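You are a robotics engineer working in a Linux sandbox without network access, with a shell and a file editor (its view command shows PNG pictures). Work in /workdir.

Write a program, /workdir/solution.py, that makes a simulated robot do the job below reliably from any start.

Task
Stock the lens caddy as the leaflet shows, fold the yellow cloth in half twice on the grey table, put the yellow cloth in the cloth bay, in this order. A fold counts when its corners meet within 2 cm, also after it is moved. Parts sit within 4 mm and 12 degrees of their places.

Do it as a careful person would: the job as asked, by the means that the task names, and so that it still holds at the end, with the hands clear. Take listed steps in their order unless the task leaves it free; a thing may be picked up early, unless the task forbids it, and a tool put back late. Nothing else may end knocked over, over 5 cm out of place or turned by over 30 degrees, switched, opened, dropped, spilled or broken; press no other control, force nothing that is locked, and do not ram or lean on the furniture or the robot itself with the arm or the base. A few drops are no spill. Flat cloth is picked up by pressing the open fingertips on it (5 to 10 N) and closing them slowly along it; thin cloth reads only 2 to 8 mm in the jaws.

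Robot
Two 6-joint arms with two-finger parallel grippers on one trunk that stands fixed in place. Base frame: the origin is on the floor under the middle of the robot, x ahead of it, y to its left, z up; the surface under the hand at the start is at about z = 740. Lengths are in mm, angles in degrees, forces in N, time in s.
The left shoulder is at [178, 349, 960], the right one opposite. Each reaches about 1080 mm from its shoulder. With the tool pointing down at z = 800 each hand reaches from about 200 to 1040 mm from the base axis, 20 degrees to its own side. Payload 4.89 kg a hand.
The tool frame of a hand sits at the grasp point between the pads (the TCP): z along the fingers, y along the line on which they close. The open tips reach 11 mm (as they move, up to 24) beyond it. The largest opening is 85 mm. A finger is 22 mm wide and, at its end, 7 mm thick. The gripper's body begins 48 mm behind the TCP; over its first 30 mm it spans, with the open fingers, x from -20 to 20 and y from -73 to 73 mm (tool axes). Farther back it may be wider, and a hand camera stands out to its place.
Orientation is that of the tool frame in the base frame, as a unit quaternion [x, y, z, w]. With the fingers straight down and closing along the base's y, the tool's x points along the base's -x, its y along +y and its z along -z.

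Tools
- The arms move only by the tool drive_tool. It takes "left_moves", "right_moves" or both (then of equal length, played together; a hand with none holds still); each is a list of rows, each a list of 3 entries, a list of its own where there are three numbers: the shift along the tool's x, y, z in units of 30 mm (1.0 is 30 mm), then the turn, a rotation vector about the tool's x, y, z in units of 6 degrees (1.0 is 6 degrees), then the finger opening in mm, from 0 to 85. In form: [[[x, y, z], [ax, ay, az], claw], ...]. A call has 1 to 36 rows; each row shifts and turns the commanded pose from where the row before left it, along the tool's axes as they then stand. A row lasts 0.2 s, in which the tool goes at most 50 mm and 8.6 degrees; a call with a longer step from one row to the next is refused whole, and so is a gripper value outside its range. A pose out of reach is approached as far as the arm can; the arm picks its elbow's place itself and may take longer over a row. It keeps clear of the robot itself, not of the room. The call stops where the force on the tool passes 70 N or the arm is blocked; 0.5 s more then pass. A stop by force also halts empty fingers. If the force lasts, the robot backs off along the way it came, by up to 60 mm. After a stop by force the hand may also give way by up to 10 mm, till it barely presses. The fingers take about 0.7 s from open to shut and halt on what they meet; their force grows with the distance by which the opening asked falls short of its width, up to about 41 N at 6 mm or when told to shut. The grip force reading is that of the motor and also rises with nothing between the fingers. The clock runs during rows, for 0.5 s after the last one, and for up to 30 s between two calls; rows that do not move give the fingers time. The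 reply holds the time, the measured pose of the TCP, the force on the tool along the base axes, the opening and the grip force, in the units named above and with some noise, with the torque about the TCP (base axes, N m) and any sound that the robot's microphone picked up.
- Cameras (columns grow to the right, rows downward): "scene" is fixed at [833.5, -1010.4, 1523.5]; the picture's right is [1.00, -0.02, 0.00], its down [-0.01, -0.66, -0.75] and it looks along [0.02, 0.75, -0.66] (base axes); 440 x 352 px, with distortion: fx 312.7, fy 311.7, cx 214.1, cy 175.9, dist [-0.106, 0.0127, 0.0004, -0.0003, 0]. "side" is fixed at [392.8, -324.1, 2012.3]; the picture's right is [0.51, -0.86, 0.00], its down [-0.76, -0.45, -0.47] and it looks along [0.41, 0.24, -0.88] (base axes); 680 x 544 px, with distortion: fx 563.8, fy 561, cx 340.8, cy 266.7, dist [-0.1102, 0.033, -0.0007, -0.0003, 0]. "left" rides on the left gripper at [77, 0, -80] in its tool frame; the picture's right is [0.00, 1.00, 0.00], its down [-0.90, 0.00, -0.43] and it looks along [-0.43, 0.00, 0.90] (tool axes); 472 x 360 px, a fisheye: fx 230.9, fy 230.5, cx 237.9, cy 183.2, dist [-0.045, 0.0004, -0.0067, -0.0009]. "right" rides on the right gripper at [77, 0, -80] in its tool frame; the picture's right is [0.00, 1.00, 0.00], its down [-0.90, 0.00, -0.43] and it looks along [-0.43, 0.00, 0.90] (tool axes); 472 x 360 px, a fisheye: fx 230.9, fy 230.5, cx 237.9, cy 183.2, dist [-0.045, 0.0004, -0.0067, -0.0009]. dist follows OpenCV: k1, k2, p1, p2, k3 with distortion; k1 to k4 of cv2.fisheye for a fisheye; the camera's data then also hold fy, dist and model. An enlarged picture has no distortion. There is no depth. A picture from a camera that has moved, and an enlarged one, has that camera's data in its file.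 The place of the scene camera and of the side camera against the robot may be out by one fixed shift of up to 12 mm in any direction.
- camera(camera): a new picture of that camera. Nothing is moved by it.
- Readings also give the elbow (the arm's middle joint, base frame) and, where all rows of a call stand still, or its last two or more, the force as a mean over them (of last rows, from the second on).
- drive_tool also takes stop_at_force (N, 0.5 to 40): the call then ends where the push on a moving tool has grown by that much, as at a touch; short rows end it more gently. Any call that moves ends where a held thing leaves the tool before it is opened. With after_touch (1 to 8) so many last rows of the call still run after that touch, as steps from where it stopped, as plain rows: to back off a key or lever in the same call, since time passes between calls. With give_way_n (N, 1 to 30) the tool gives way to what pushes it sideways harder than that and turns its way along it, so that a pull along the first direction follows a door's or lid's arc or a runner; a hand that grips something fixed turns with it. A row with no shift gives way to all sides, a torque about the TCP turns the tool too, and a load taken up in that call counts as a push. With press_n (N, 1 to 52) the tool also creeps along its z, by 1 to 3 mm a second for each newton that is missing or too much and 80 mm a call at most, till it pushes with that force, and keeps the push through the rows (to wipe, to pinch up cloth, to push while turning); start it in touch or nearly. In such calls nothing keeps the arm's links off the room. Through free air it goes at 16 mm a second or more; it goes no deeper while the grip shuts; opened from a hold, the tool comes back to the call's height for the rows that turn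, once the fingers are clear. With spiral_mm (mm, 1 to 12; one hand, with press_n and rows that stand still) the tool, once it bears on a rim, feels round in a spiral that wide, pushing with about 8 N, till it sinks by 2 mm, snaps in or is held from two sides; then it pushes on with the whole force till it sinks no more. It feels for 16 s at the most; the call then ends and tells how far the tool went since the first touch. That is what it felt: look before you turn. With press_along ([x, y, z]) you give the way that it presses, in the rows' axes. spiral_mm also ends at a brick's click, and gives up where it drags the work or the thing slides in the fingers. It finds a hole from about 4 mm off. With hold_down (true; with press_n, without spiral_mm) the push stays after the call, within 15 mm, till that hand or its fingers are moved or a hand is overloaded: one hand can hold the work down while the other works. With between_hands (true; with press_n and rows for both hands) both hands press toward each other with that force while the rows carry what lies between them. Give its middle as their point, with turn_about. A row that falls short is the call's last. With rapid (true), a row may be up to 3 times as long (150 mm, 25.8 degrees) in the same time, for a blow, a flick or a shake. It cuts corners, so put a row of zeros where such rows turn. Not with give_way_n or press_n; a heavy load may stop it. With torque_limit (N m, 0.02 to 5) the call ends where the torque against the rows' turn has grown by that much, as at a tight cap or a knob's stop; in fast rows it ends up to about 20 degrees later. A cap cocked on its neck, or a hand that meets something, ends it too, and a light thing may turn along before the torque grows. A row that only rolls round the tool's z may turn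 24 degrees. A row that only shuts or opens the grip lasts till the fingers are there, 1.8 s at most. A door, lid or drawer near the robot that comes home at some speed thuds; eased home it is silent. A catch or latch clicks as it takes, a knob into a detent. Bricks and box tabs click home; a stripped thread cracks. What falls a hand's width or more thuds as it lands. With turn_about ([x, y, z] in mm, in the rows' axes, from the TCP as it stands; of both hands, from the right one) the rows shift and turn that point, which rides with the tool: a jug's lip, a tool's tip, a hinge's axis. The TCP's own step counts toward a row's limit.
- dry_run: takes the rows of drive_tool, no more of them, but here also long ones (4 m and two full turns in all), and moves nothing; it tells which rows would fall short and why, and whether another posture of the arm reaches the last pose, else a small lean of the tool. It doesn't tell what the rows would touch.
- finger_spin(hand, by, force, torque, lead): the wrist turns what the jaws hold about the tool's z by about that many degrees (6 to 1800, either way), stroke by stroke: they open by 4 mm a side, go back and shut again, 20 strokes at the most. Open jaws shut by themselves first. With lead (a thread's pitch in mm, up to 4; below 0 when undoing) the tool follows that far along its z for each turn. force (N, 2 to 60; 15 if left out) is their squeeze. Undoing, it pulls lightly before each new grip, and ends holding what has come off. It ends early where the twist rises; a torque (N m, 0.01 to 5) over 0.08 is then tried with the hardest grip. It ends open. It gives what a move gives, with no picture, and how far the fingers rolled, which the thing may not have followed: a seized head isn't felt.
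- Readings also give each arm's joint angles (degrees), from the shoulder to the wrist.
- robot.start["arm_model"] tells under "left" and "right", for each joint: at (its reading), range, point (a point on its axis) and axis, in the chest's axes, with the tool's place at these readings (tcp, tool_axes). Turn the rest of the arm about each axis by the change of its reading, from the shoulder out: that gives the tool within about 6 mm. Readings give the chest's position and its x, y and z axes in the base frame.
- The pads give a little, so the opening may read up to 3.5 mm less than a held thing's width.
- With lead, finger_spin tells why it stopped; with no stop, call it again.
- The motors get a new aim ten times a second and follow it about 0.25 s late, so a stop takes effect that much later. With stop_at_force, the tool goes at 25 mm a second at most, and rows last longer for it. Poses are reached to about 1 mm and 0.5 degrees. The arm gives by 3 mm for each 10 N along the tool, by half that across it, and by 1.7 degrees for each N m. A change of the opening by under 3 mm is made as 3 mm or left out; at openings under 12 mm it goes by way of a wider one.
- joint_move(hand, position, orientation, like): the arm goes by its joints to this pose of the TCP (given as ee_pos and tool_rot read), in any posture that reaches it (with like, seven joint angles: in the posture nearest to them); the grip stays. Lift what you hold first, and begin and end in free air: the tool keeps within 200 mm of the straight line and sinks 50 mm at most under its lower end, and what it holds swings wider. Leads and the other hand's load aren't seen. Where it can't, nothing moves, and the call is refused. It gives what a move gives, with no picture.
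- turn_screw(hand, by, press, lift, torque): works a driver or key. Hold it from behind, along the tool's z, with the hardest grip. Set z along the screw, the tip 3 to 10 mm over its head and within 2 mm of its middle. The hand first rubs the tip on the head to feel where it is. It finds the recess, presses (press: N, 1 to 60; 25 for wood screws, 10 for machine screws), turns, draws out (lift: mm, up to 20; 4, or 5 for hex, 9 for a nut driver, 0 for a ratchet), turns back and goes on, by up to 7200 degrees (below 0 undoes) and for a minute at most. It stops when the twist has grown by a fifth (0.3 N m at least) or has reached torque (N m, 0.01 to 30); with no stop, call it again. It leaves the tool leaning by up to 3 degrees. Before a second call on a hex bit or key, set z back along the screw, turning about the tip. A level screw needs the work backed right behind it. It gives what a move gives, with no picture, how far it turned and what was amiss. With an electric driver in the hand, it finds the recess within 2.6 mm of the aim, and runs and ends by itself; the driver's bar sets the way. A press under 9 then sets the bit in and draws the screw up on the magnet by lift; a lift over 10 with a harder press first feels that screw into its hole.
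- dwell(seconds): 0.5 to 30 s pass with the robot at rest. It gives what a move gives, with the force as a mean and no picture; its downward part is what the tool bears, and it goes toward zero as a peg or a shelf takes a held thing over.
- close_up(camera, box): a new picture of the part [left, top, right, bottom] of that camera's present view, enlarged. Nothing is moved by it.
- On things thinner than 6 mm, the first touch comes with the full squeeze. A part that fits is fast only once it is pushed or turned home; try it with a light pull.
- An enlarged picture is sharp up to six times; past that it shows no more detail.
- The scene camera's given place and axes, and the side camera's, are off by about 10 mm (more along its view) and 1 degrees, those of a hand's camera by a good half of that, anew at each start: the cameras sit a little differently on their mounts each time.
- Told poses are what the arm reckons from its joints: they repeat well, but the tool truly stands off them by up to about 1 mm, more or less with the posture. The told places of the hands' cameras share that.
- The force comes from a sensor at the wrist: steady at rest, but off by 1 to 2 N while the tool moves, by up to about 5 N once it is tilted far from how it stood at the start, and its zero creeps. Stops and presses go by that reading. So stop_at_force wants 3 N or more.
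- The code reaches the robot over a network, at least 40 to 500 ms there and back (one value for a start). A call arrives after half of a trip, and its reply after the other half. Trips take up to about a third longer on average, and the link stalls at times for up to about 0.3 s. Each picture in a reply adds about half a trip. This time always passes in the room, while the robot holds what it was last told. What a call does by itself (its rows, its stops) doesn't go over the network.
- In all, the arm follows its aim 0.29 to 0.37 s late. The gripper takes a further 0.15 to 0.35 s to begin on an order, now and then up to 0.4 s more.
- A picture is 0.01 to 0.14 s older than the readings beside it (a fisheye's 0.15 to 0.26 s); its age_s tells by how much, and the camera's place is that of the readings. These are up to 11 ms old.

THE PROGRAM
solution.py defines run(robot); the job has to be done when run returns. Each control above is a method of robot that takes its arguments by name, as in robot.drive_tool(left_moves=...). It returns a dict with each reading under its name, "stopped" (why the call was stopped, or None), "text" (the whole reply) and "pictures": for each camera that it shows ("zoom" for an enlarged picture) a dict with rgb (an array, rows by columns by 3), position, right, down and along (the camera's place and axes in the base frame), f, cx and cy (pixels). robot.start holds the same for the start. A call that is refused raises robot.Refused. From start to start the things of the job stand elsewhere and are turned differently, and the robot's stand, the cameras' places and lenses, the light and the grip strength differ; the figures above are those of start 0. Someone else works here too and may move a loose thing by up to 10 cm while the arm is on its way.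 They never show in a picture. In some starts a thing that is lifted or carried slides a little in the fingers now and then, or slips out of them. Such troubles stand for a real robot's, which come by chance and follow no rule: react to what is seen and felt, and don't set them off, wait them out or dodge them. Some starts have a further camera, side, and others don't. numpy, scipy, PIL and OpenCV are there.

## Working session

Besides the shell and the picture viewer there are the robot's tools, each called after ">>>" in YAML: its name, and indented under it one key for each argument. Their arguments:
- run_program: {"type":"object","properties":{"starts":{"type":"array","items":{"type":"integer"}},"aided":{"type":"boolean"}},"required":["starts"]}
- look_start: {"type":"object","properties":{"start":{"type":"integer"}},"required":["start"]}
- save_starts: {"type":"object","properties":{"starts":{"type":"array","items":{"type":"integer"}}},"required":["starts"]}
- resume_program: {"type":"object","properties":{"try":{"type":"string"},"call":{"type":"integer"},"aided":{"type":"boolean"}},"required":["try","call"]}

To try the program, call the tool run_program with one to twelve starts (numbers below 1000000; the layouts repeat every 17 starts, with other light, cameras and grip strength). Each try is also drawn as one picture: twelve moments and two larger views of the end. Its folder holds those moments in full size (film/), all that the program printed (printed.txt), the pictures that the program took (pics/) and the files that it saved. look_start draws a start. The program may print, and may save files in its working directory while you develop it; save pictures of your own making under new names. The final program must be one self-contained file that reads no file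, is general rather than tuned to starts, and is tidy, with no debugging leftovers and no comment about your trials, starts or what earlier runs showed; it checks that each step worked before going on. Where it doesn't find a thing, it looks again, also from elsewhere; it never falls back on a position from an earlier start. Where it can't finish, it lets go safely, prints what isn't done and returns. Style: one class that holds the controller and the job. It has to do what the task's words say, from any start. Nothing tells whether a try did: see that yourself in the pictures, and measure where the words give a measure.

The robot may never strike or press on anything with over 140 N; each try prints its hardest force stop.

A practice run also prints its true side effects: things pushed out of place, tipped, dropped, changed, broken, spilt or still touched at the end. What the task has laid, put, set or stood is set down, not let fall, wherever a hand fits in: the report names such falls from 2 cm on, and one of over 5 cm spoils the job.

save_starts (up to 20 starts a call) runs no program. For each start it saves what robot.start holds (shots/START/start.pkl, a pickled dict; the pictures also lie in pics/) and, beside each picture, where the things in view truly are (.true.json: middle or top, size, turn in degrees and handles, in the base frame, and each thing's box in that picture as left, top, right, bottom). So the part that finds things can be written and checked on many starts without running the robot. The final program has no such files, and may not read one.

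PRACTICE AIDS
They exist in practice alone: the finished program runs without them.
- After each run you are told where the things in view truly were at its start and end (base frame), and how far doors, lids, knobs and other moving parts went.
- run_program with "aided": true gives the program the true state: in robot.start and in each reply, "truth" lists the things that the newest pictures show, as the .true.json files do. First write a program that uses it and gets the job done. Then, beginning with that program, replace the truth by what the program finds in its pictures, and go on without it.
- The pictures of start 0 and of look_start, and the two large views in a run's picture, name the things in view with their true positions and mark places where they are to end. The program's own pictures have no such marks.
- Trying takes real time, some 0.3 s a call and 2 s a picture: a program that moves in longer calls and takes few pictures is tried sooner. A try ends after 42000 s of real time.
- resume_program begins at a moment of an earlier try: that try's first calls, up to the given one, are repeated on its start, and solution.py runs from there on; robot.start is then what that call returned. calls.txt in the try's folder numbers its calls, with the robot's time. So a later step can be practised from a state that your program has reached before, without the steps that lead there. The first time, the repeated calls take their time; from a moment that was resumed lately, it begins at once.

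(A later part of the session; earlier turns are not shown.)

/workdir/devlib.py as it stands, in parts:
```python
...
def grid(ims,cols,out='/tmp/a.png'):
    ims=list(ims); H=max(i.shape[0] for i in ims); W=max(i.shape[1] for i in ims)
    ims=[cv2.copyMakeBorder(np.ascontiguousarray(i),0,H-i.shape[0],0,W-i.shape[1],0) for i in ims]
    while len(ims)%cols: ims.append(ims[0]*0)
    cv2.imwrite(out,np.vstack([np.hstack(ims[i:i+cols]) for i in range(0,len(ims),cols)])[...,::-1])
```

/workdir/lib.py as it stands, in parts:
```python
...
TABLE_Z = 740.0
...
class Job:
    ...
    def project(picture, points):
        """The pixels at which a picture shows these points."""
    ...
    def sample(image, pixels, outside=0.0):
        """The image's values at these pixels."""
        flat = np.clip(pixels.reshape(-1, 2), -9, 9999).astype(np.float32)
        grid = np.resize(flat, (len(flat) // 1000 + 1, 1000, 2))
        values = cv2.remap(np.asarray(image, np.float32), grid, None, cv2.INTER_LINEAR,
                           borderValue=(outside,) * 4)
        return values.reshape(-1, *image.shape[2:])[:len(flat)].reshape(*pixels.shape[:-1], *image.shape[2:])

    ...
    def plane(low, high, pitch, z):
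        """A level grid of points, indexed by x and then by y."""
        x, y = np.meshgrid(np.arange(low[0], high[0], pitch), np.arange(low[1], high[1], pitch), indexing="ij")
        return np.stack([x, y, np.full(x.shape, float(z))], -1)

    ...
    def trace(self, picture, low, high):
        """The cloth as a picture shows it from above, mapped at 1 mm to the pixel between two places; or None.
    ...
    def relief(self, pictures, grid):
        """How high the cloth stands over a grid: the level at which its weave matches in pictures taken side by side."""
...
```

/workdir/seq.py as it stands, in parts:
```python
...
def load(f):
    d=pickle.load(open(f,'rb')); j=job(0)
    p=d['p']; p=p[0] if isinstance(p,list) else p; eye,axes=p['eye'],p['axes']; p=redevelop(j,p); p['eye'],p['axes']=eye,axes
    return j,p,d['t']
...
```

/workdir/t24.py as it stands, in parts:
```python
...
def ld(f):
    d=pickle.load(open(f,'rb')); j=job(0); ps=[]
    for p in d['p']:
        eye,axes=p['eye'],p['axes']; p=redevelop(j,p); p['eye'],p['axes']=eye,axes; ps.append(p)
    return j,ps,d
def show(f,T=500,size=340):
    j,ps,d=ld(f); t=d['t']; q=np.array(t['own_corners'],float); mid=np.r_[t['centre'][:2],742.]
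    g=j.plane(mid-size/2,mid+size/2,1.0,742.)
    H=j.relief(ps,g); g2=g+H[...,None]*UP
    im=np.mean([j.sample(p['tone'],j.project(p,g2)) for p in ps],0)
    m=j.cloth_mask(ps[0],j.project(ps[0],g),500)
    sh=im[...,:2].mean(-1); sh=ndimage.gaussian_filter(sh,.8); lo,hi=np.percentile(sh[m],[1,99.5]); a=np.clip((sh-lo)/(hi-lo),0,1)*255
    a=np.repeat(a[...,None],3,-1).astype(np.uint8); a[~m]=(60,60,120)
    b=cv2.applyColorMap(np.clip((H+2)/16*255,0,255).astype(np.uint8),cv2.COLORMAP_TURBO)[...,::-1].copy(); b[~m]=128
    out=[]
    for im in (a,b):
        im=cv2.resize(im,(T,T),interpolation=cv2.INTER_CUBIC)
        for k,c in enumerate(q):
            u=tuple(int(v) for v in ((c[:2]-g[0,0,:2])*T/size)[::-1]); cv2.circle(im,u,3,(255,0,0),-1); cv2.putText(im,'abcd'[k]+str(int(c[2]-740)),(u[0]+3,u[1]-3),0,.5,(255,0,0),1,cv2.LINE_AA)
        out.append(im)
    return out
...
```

```bash
cd /workdir && for s in 8 25 11 12 9 3 24; do ls runs/041_start$s/k*_cloth.pkl | wc -l; done; cat devlib.py; cat > t30.py <<'E'
from t24 import *
ims=[]
for s in sys.argv[2:]:
    fs=sorted(glob.glob(f'runs/{sys.argv[1]}_start{s}/k*_cloth.pkl'))
    for f in fs[-2:]:
        j,ps,d=ld(f); t=d['t']; q=np.array(t['own_corners'],float); mid=np.r_[t['centre'][:2],748.]
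        T=480; size=200
        g=j.plane(mid-size/2,mid+size/2,size/T,748.)
        im=np.clip(j.sample(ps[0]['tone'],j.project(ps[0],g))*160,0,255).astype(np.uint8).copy()[:T,:T]
        im=np.ascontiguousarray(im)
        for k,c in enumerate(q):
            u=tuple(int(v) for v in ((c[:2]-g[0,0,:2])*T/size)[::-1]); cv2.circle(im,u,2,(255,0,0),-1); cv2.putText(im,'abcd'[k]+str(int(c[2]-740)),(u[0]+3,u[1]-3),0,.45,(255,0,0),1,cv2.LINE_AA)
        ims.append(im)
grid(ims,4)
E
python3 t30.py 041 8 25 11 12 3 24
```

```text
9
8
8
8
7
9
9
import pickle,glob,sys
from lib import *
np.set_printoptions(precision=2,suppress=True,linewidth=200)
def job(s=0):
    class R: Refused=Exception
    r=R(); r.start=pickle.load(open(f'/workdir/shots/{s%17}/start.pkl','rb')); j=Job(r); j.note=lambda *a,**k:None; j.keep=lambda *a,**k:None; return j
def redevelop(j,pic,opening=85,mount=None):
    h=pic['hand']
    if mount is not None: j.mount[h]=np.array(mount)
    A=np.array([pic['right'],pic['down'],pic['along']]).T
    A0=np.array([[0,1,0],[-.9031,0,-.4294],[-.4294,0,.9031]]).T
    R=Rotation.from_matrix(A@A0.T); p=pic['position']-R.apply(CAMERA_PLACE)
    y,pi,ro=(R*FINGERS_DOWN.inv()).as_euler('ZYX',degrees=True); j.skews[h]=[]
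    return j.develop(h,{k:v for k,v in pic.items() if k not in ('eye','axes')},np.r_[p,y,-pi,ro],pic.get('opening',opening))
def draw(j,pic,shape,body,k=1):
    im=cv2.resize(pic['rgb'],None,fx=k,fy=k,interpolation=cv2.INTER_CUBIC); pts,_,_=shape(pic,body)
    for u in (j.project(pic,body[0]+body[1].apply(pts))+.5)*k-.5: cv2.circle(im,(int(u[0]*16),int(u[1]*16)),14,(255,0,255),-1,cv2.LINE_AA,4)
    return im
def grid(ims,cols,out='/tmp/a.png'):
    ims=list(ims); H=max(i.shape[0] for i in ims); W=max(i.shape[1] for i in ims)
    ims=[cv2.copyMakeBorder(np.ascontiguousarray(i),0,H-i.shape[0],0,W-i.shape[1],0) for i in ims]
    while len(ims)%cols: ims.append(ims[0]*0)
    cv2.imwrite(out,np.vstack([np.hstack(ims[i:i+cols]) for i in range(0,len(ims),cols)])[...,::-1])
```

View /tmp/a.png

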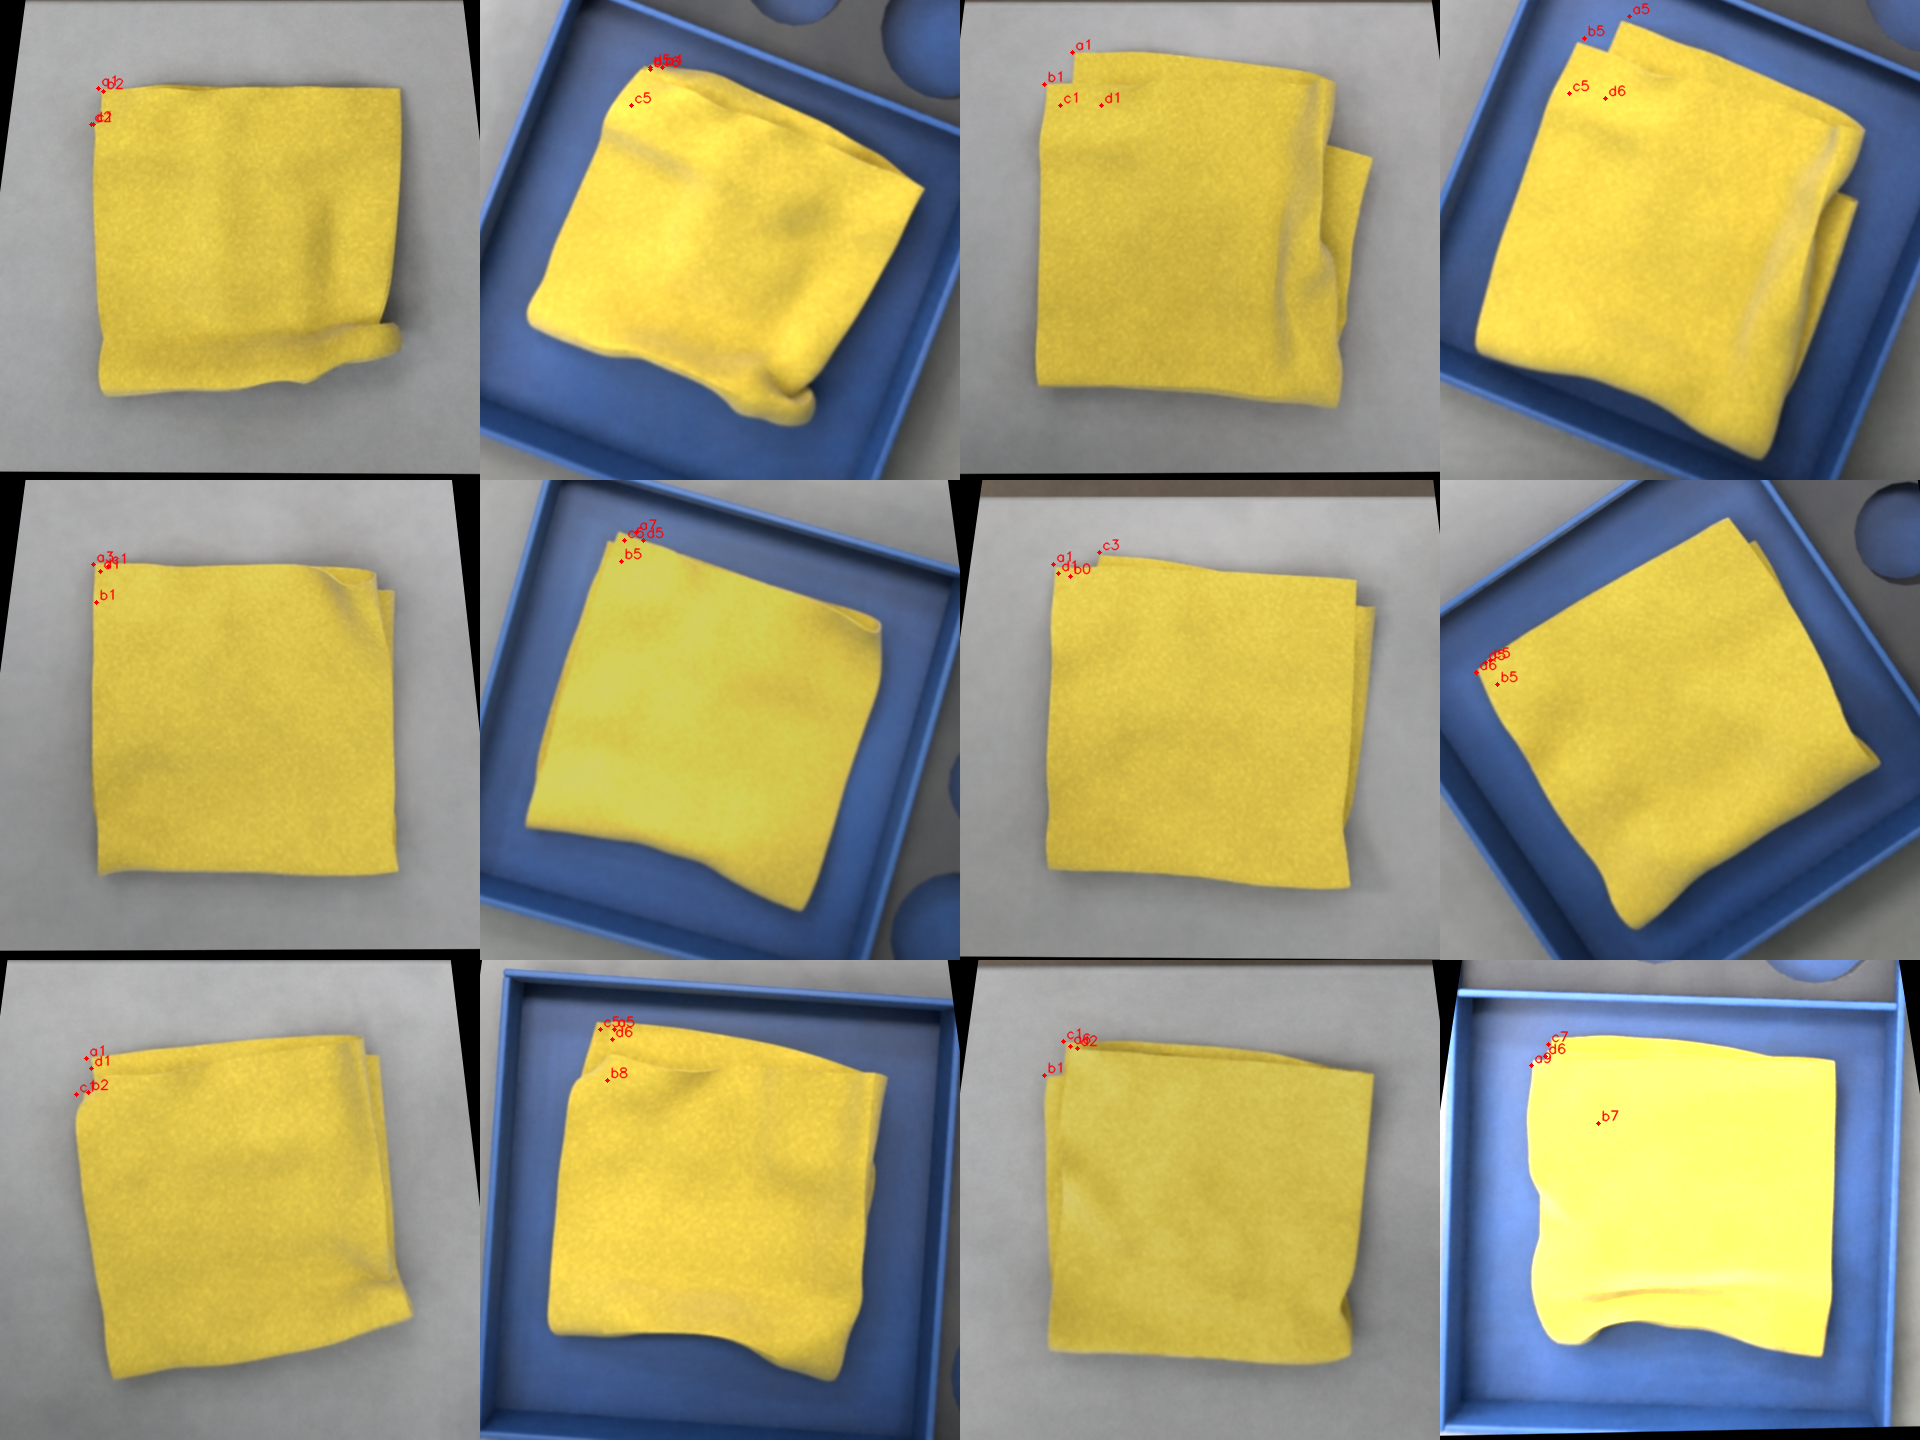

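```bash
cd /workdir && python3 dec2.py 041 8 25 7 11 12 9 3 6 13 24; grep -h "flaw" runs/041_start{8,25,11,12,9,3,24}/log.txt | cut -c1-150; cat mock.py
```

```text
fold 1   8 before [ 1. 11.] taken [3. 8.] result [ 4. 10.  0.] gather [13. 33.] [13. 28.] [2.0, 6.2] [np.float64(-0.0), np.float64(-0.0)]
fold 1  25 before [ 3. 13.] taken [2. 7.] result [10.  6. -2.] gather [15. 14.] [18. 13.] [1.5, 1.5] [np.float64(-0.0), np.float64(0.0)]
fold 1  11 before [ -1. -15.] taken [ -5. -16.] result [  2. -11.  -4.] gather [14. 14.] [22. 14.] [3.7, 1.6] [np.float64(8.0), np.float64(0.0)]
fold 1  12 before [  4. -17.] taken [  3. -13.] result [ 6. -6. -2.] gather [14. 12.] [13. 14.] [2.4, 3.1] [np.float64(-0.0), np.float64(0.0)]
fold 1   9 before [ 1. -7.] taken [7. 4.] result [12.  1. -2.] gather [29. 14.] [18. 14.] [2.0, 4.3] [np.float64(0.0), np.float64(-8.0)]
fold 1   3 before [ 3. 18.] taken [-0. 18.] result [ 4. 11.  0.] gather [14. 10.] [17. 14.] [4.4, 2.0] [np.float64(-1.0), np.float64(-0.0)]
fold 1  24 before [  2. -21.] taken [  1. -24.] result [  6. -14.  -8.] gather [17. 10.] [16. 13.] [1.6, 2.1] [np.float64(-0.0), np.float64(-0.0)]
fold 2   8 before [-1.  8.] taken [-5.  8.] result [14. -4.  0.] gather [31. 24.] [29. 33.] [2.3, 4.7] [np.float64(16.0), np.float64(24.0)]
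fold 2  25 before [8. 4.] taken [9. 6.] result [16. 10.  0.] gather [27. 26.] [24. 28.] [2.4, 2.8] [np.float64(16.0), np.float64(16.0)]
fold 2  11 before [ 3. -1.] taken [ 8. -2.] result [ 8.  2. -1.] gather [33. 31.] [31. 23.] [2.5, 6.8] [np.float64(-8.0), np.float64(40.0)]
fold 2  12 before [-6.  3.] taken [-9. 10.] result [-2. 12.  0.] gather [25. 24.] [28. 26.] [2.4, 3.6] [np.float64(-0.0), np.float64(32.0)]
fold 2   9 before [-3. -2.] taken [-16. -14.] result [ -4. -11.   0.] gather [21. 25.] [41. 32.] [2.6, 2.0] [np.float64(24.0), np.float64(-32.0)]
fold 2   3 before [-5.  6.] taken [-6.  3.] result [ 2. -2. -0.] gather [36. 30.] [32. 35.] [2.8, 2.8] [np.float64(16.0), np.float64(17.0)]
fold 2  24 before [-4.  1.] taken [-1. -9.] result [ 5. -8. -2.] gather [30. 27.] [28. 24.] [2.3, 3.9] [np.float64(16.0), np.float64(16.0)]
  100   44.6 c24  flaw [97.0,207.0,35.0,206.0] [225.0,204.0] [22.0,14.0,4.0,28.0] 0.26 [3.5,21.5,44.9,49.5]
  502  111.1 c53  flaw [221.0,265.0,113.0,245.0] [336.0,260.0] [6.0,12.0,8.0,8.0] 0.69 [-0.1,1.7,11.1,17.4]
  893  176.7 c88  flaw [251.0,246.0,244.0,217.0] [354.0,323.0] [13.0,5.0,6.0,3.0] 0.98 [-1.7,-0.3,3.4,11.6]
 1225  241.5 c117  flaw [244.0,243.0,241.0,244.0] [348.0,340.0] [7.0,6.0,6.0,7.0] 1.01 [-1.4,0.1,2.5,5.7]
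 1324  271.6 c134  flaw [244.0,245.0,248.0,242.0] [337.0,355.0] [6.0,5.0,5.0,4.0] 0.99 [-2.3,-1.2,0.8,3.4]
 1459  302.1 c151  flaw [246.0,243.0,251.0,247.0] [358.0,340.0] [4.0,5.0,5.0,4.0] 1.00 [-0.6,0.6,3.0,7.9]
  102   45.1 c24  flaw [97.0,206.0,35.0,208.0] [226.0,204.0] [22.0,14.0,3.0,28.0] 0.25 [4.0,22.4,45.6,49.4]
  545  111.8 c53  flaw [76.0,305.0,215.0,243.0] [252.0,347.0] [5.0,5.0,12.0,7.0] 0.62 [-0.1,1.8,7.2,10.4]
  927  177.4 c88  flaw [245.0,249.0,251.0,247.0] [360.0,342.0] [3.0,4.0,5.0,3.0] 1.02 [-1.4,-0.3,2.4,5.4]
 1062  207.2 c105  flaw [249.0,247.0,248.0,246.0] [343.0,357.0] [4.0,3.0,3.0,4.0] 0.99 [-1.4,-0.5,1.7,3.5]
 1178  238.4 c122  flaw [251.0,251.0,250.0,246.0] [362.0,344.0] [3.0,4.0,3.0,4.0] 1.01 [-0.7,0.4,3.1,8.1]
  113   48.5 c24  flaw [7.0,214.0,91.0,223.0] [228.0,212.0] [3.0,23.0,19.0,44.0] 0.28 [2.6,24.0,36.5,44.1]
  572  121.1 c53  flaw [217.0,287.0,61.0,247.0] [334.0,240.0] [14.0,17.0,6.0,15.0] 0.58 [-0.1,1.4,9.3,16.7]
 1062  199.1 c88  flaw [247.0,246.0,242.0,246.0] [353.0,341.0] [3.0,5.0,7.0,5.0] 1.01 [-1.1,-0.1,2.4,4.3]
 1191  235.0 c105  flaw [244.0,245.0,249.0,249.0] [341.0,356.0] [4.0,5.0,4.0,4.0] 0.99 [-0.6,0.4,2.6,4.3]
 1300  269.3 c122  flaw [249.0,245.0,246.0,250.0] [340.0,360.0] [3.0,4.0,4.0,3.0] 0.99 [-0.4,0.7,3.3,9.1]
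  112   50.1 c24  flaw [7.0,214.0,91.0,223.0] [227.0,212.0] [3.0,22.0,20.0,44.0] 0.28 [3.1,24.8,37.3,44.6]
  567  126.0 c53  flaw [185.0,286.0,76.0,248.0] [327.0,253.0] [7.0,24.0,6.0,4.0] 0.58 [-1.5,0.2,9.8,15.3]
 1092  204.6 c88  flaw [241.0,234.0,239.0,249.0] [336.0,345.0] [8.0,5.0,8.0,7.0] 0.99 [-0.4,1.0,4.4,6.9]
 1208  242.0 c105  flaw [246.0,241.0,244.0,246.0] [358.0,333.0] [6.0,4.0,4.0,3.0] 0.98 [-1.6,-0.6,1.2,3.3]
 1324  277.5 c122  flaw [248.0,244.0,245.0,248.0] [338.0,359.0] [4.0,5.0,5.0,4.0] 0.97 [-0.3,1.0,4.0,13.7]
  106   47.1 c24  flaw [32.0,217.0,23.0,239.0] [225.0,233.0] [4.0,22.0,8.0,38.0] 0.26 [9.4,21.3,35.5,42.1]
  548  119.8 c53  flaw [228.0,289.0,106.0,239.0] [351.0,257.0] [7.0,13.0,10.0,9.0] 0.64 [-0.8,1.0,11.6,22.6]
  959  194.8 c86  flaw [244.0,243.0,250.0,252.0] [357.0,342.0] [5.0,10.0,7.0,3.0] 0.99 [-0.7,1.2,3.6,5.7]
 1090  232.8 c103  flaw [251.0,248.0,249.0,251.0] [347.0,359.0] [3.0,4.0,4.0,3.0] 1.00 [-1.4,-0.0,1.8,5.1]
  103   48.0 c24  flaw [104.0,161.0,116.0,163.0] [244.0,129.0] [9.0,20.0,18.0,25.0] 0.30 [3.2,19.4,37.8,42.4]
  380   96.9 c46  flaw [142.0,273.0,60.0,219.0] [291.0,232.0] [21.0,15.0,5.0,30.0] 0.48 [-0.1,12.5,24.0,28.5]
  693  162.7 c75  flaw [206.0,296.0,43.0,248.0] [326.0,246.0] [6.0,16.0,5.0,12.0] 0.53 [-0.3,1.8,13.8,18.1]
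 1147  234.0 c110  flaw [229.0,246.0,237.0,242.0] [330.0,345.0] [10.0,16.0,4.0,6.0] 0.98 [-1.4,-0.3,3.9,12.4]
 1259  266.6 c127  flaw [238.0,237.0,243.0,235.0] [350.0,323.0] [11.0,6.0,4.0,6.0] 0.94 [-1.7,-0.7,1.5,6.2]
 1386  299.4 c144  flaw [241.0,250.0,247.0,245.0] [333.0,362.0] [4.0,5.0,6.0,9.0] 0.98 [-1.4,-0.4,2.4,8.8]
  101   43.1 c24  flaw [34.0,204.0,78.0,228.0] [227.0,216.0] [6.0,34.0,5.0,28.0] 0.29 [2.9,19.3,41.9,47.8]
  846  131.8 c63  flaw [137.0,242.0,214.0,168.0] [278.0,245.0] [4.0,24.0,20.0,26.0] 0.56 [0.7,12.3,38.9,49.5]
 1231  189.9 c92  flaw [267.0,213.0,234.0,55.0] [318.0,214.0] [14.0,18.0,12.0,5.0] 0.43 [-0.8,7.6,19.9,48.6]
 1635  251.8 c121  flaw [239.0,249.0,236.0,231.0] [346.0,330.0] [6.0,9.0,8.0,7.0] 0.95 [-3.2,1.2,22.3,48.6]
 1745  284.8 c138  flaw [245.0,243.0,248.0,238.0] [335.0,354.0] [9.0,3.0,4.0,4.0] 0.98 [-1.5,2.0,28.6,49.5]
 1864  315.7 c155  flaw [240.0,248.0,246.0,248.0] [360.0,334.0] [4.0,3.0,5.0,8.0] 0.97 [-2.2,0.6,18.3,49.1]
from devlib import *
import json, time
class Mock:
    Refused=Exception
    def __init__(s,n):
        s.start=dict(pickle.load(open(f'/workdir/shots/{n%17}/start.pkl','rb'))); T={}
        for f in glob.glob(f'/workdir/shots/{n%17}/pics/*.true.json'):
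            t=json.load(open(f)); t=t if isinstance(t,list) else t.get('things',t)
            for x in t: T[x['name']]=x
        s.seen=T; s.now=dict(s.start); s.calls=0; s.job=None; s.worst=[99,99,99]
    def drive_tool(s,**k):
        s.calls+=1; now=dict(s.now,stopped=None,text='')
        n=len(k.get('left_moves') or k['right_moves']); assert 1<=n<=36
        for i in range(n):
            for h in HANDS:
                if h+'_moves' in k:
                    assert len(k[h+'_moves'])==n
                    d,a,g=k[h+'_moves'][i]; assert np.linalg.norm(d)*30<=50*(1+2*k.get('rapid',0)) and np.linalg.norm(a)*6<=8.6,(d,a)
                    R=Rotation.from_quat(now[h+'_tool_rot']); now[h+'_ee_pos']=now[h+'_ee_pos']+R.apply(np.array(d)*30.); now[h+'_tool_rot']=(R*Rotation.from_rotvec(np.array(a)*6.,degrees=True)).as_quat(); now[h+'_gripper_width']=max(g,1.5)
            j=s.job; P={h:j.pose_of(h,now[h+'_ee_pos'],Rotation.from_quat(now[h+'_tool_rot'])) for h in HANDS}; B={h:j.limbs(h,P[h]) for h in HANDS}
            s.worst=np.minimum(s.worst,[j.apart(*B.values()),min(j.apart(b,j.clutter) for b in B.values()),min(j.spare_reach(h,P[h]) for h in HANDS)])
            if getattr(s,'loud',0) and (j.apart(*B.values())<12 or min(j.apart(b,j.clutter) for b in B.values())<-4 or min(j.spare_reach(h,P[h]) for h in HANDS)<-20):
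                import traceback; print('  BAD',[f.name for f in traceback.extract_stack()[1:-3]],i,'/',n,int(j.apart(*B.values())),[int(j.apart(b,j.clutter)) for b in B.values()],[int(j.spare_reach(h,P[h])) for h in HANDS],*[p.round().astype(int) for p in P.values()])
            now['time_s']+=.2
            if k.get('stop_at_force')==3.5 and np.linalg.norm(now['left_ee_pos']-now['right_ee_pos'])>225: now['stopped']='force'; break
        now['time_s']+=.8; s.now=now; return now
def mjob(n,verbose=False,stocked=True):
    r=Mock(n); j=Job(r); r.job=j
    j.note=(lambda *a,**k:print(*[np.round(x,1) if isinstance(x,(float,np.ndarray)) else x for x in a])) if verbose else (lambda *a,**k:None); j.keep=lambda *a,**k:None
    if stocked:
        cd=r.seen['lens caddy']
        for nm,p in PARTS.items(): r.seen[nm]=dict(centre=np.array(cd['centre'])+j.turn(cd['yaw']).apply([*p['hole'][:2],0]))
    j.dev_setup(); j.unshifted=lambda *a:True; j.dev_hang=lambda:True; j.cl=lambda *a:None; j.dev_trust=lambda c,k:1.0; j.park('left'); j.park('right'); r.worst=[99,99,99]
    return j
def synth(j,poly):
    poly=np.array(poly,float)[:,:2]; mid=np.r_[poly.mean(0),742.]; g=j.plane(mid-280,mid+280,1.,742)
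    m=np.zeros(g.shape[:2],np.uint8); cv2.fillPoly(m,[np.round(poly-g[0,0,:2])[:,::-1].astype(np.int32)],1); m=m>0
    o=np.concatenate([np.linspace(a,b,int(np.linalg.norm(a-b)),endpoint=False) for a,b in zip(poly,np.roll(poly,-1,0))])
    return dict(origin=g[0,0,:2],depth=ndimage.distance_transform_edt(m)-ndimage.distance_transform_edt(~m),rough=0.*m,height=0.*m,grid=g,outline=o,middle=g[m].mean(0),area=m.sum()/62500,whole=True)

def spy(j):
    u=j.unpinch
    def f(*a): j.last=(j.hold(),j.facing); return u(*a)
    j.unpinch=f
def laid(j,pts):
    (m,sp),h=j.last; return m[:2]+j.turn(h).apply(np.c_[pts,np.zeros(len(pts))])[:,:2]
if __name__=='__main__':
  for n in map(int,sys.argv[2:]):
    j=mjob(n,sys.argv[1]=='v',sys.argv[1]!='u'); spy(j); j.robot.loud=sys.argv[1]=='l'; t=time.time(); out=[]
    def rep(tag): (m,sp),h=j.last; out.append('%s %s h%d w%s'%(tag,m[:2].astype(int),h,np.array(j.robot.worst).astype(int))); j.robot.worst=[99,99,99]
    c=np.array(j.robot.seen['yellow cloth']['centre'])[:2]
    j.shake_out(synth(j,c+[[0,-120],[35,-80],[35,40],[0,110],[-35,40],[-35,-80]]),[]); rep('a')
    j.shake_out(synth(j,laid(j,[[15,125],[-235,125],[-235,-125],[-100,-125],[15,-60]])),[]); rep('b')
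    cl=synth(j,laid(j,[[15,125],[-235,125],[-235,-125],[15,-125]])); assert j.flaw(cl)<4
    c=j.quadrangle(cl); j.iron(cl,c[n%2::2],30); rep('iron')
    near,ok=j.fold_across(cl); rep('f1 %s'%ok); cl=synth(j,laid(j,[[10,125],[-115,125],[-115,-125],[10,-125]]))
    near,ok=j.fold_again(cl); rep('f2 %s'%ok)
    cl=synth(j,laid(j,[[10,62],[-115,62],[-115,-62],[10,-62]]))
    ok=j.stow(cl,np.array([1.,0])); rep('stow %s'%ok)
    print(n,j.table[0].astype(int),'cpu %d sim %d'%(time.time()-t,j.now['time_s']),*out,sep=' | ',flush=True)
```

```bash
cd /workdir && python3 seq.py 041 6 8 25 7 24 11 4 && cp /tmp/a.png /tmp/b.png && python3 seq.py 041 6 5 9 3 6 12 13 && python3 -c "
import cv2,numpy as np
a,b=cv2.imread('/tmp/b.png'),cv2.imread('/tmp/a.png'); cv2.imwrite('/tmp/a.png',np.hstack([a[:,:1100],b[:,:1100]]))"
```

```text
(no output)
```

View /tmp/a.png

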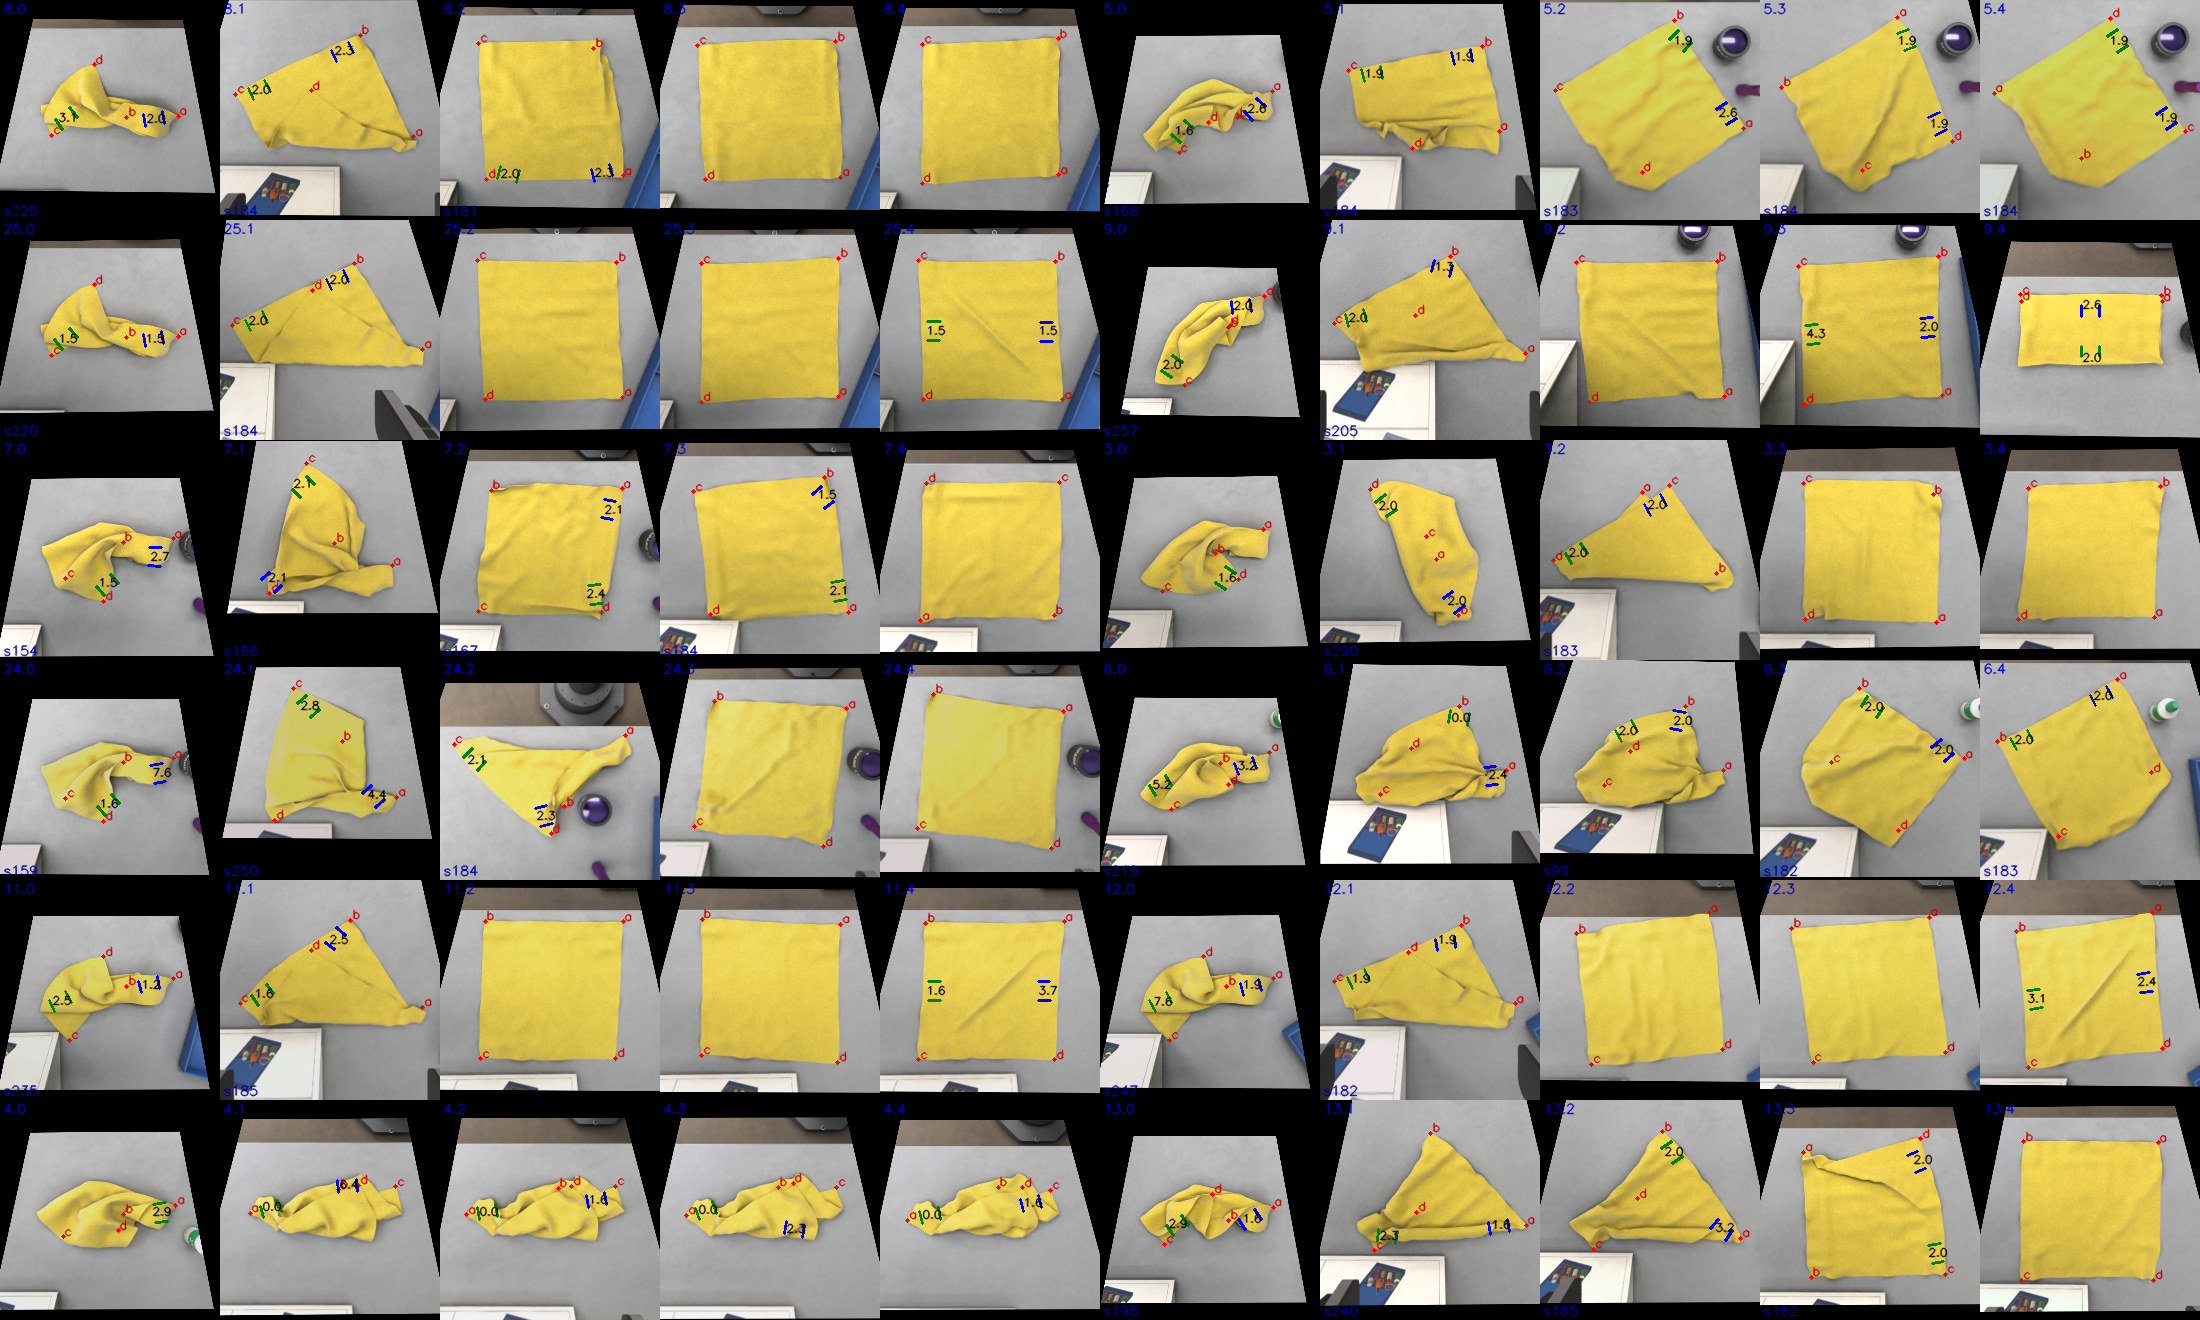

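```bash
cd /workdir && cat > t31.py <<'E'
# cache traced cloth maps (with relief) of runs for classifier work
from t24 import *
import os,re
from multiprocessing import Pool
def one(f):
    out='/tmp/cl/'+f.replace('/','_')
    if os.path.exists(out): return
    try:
        d=pickle.load(open(f,'rb'))
        if not isinstance(d['p'],list): return
        j,ps,d=ld(f); j.ground=lambda p:TABLE_Z
        c=j.trace(ps[0],d['low'],d['high'])
        if c is None: return
        c['height']=j.relief(ps,c['grid']); c['t']=d['t']; c['tag']=d.get('tag',''); c['f']=f
        c['tone']=j.sample(ps[0]['tone'],j.project(ps[0],c['grid'])).astype(np.float16); c.pop('grid')
        pickle.dump(c,open(out,'wb'))
    except Exception as e: print(f,repr(e))
if __name__=='__main__':
    os.makedirs('/tmp/cl',exist_ok=True)
    fs=[f for r in sys.argv[1:] for f in sorted(glob.glob(f'runs/{r}_start*/k*_cloth.pkl'))]
    with Pool(2) as p: p.map(one,fs,1)
    print(len(fs),len(os.listdir('/tmp/cl')))
E
time python3 t31.py 040 041; ls /tmp/cl | cut -c6-8 | sort | uniq -c
```

```text
204 204
    110 040
     94 041
real	1m38.461s
user	3m11.768s
sys	0m2.117s
```

```bash
cd /workdir && grep -E "lay plan|STATE|laid |stretched|pinched" runs/040_start3/log.txt | cut -c1-200 | head -14; grep -E "lay plan|STATE|laid |stretched" runs/041_start3/log.txt | cut -c1-200 | head -10; python3 -c "import sklearn; print(sklearn.__version__)"
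```

```text
  239   86.5 c42  CL STATE s0 [[701, -50, 741], [745, -137, 741], [813, -233, 741], [791, -96, 741]] 788.00 0.30 sides [101.0,97.0,118.0,139.0] diag [215.0,62.0]
  318  102.0 c50  pinched left [719.9,-78.5,767.5,20.6,-0.2,-0.1] [5.5,-13.9,3.1] 2.00 right [778.9,-232.1,765.7,20.9,0.1,-0.1] [-4.3,14.7,1.3] 0.00
  339  103.1 c51  laid False 2.00 0.00
  510  124.1 c64  CL STATE s1 [[700, -65, 741], [753, -145, 741], [815, -249, 741], [815, -100, 741]] 781.00 0.33 sides [120.0,96.0,121.0,149.0] diag [217.0,77.0]
  634  143.5 c72  pinched left [793.0,-132.0,767.2,-40.3,8.2,-0.1] [-6.8,-9.9,2.5] 2.00 right [795.7,-246.5,766.1,154.7,-0.4,0.1] [7.6,12.5,1.7] 2.00
  757  150.8 c75  stretched 141.49 [0.1, -1.4, -0.7] [0.4, 2.3, 0.1] 2.00 2.00
  773  152.1 c77  lay plan 42.87 (array([881., -88., 754.]), np.float64(-1.0658141036401503e-14), np.float64(134.48758611395735))
  902  161.3 c79  laid True 2.00 2.00
 1053  186.6 c92  CL STATE s2 [[682, -39, 743], [663, -147, 740], [891, -185, 741], [901, -7, 742]] 770.00 0.62 sides [221.0,110.0,231.0,178.0] diag [255.0,276.0]
 1158  204.7 c100  pinched left [868.1,-32.3,767.2,-60.0,8.1,0.4] [-12.7,-8.4,2.5] 2.00 right [700.1,-124.0,765.5,-60.2,-0.1,-0.3] [13.7,7.6,1.1] 2.00
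 1263  214.3 c103  stretched 251.22 [0.4, -1.9, -0.5] [-0.2, 2.5, -0.2] 2.00 2.00
 1276  215.7 c105  lay plan 83.26 (array([ 593., -112.,  754.]), np.float64(180.0), np.float64(244.09749015192898))
 1351  223.9 c107  laid True 2.00 2.00
 1428  244.6 c120  CL STATE s3 [[638, -152, 741], [599, -279, 741], [761, -110, 749], [591, 48, 742]] 763.00 0.63 sides [205.0,133.0,234.0,232.0] diag [130.0,327.0]
  103   48.0 c24  CL STATE s0 [[701, -50, 741], [745, -137, 741], [813, -233, 741], [791, -96, 741]] 788.00 0.30 sides [101.0,97.0,118.0,139.0] diag [215.0,62.0]
  196   66.0 c32  lay plan 50.73 (array([ 617., -256.,  752.]), np.float64(225.0), np.float64(0.0))
  310   79.7 c34  laid True 1.60
  380   96.9 c46  CL STATE s1 [[736, -152, 741], [838, -111, 740], [695, -169, 741], [609, -272, 743]] 772.00 0.46 sides [175.0,110.0,154.0,134.0] diag [44.0,280.0]
  511  126.3 c57  stretched 290.08 [0.4, 0.2, 0.0] [0.1, 0.4, 0.0] 2.00 2.00
  524  127.7 c59  lay plan 158.03 (array([ 817., -160.,  752.]), np.float64(-7.105427357601002e-15), np.float64(281.91484833173377))
  597  137.9 c62  laid True 2.00 2.00
  693  162.7 c75  CL STATE s2 [[672, -168, 741], [819, -33, 747], [660, -118, 741], [797, -329, 743]] 761.00 0.49 sides [204.0,200.0,180.0,252.0] diag [51.0,297.0]
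  828  186.3 c86  stretched 183.58 [0.2, -2.3, 0.3] [-0.4, 1.5, -0.5] 1.60 2.00
  842  187.7 c88  lay plan 60.14 (array([ 629., -136.,  752.]), np.float64(-165.00000000000003), np.float64(176.95873511268536))Traceback (most recent call last):
  File "<string>", line 1, in <module>
    import sklearn; print(sklearn.__version__)
    ^^^^^^^^^^^^^^
ModuleNotFoundError: No module named 'sklearn'
```

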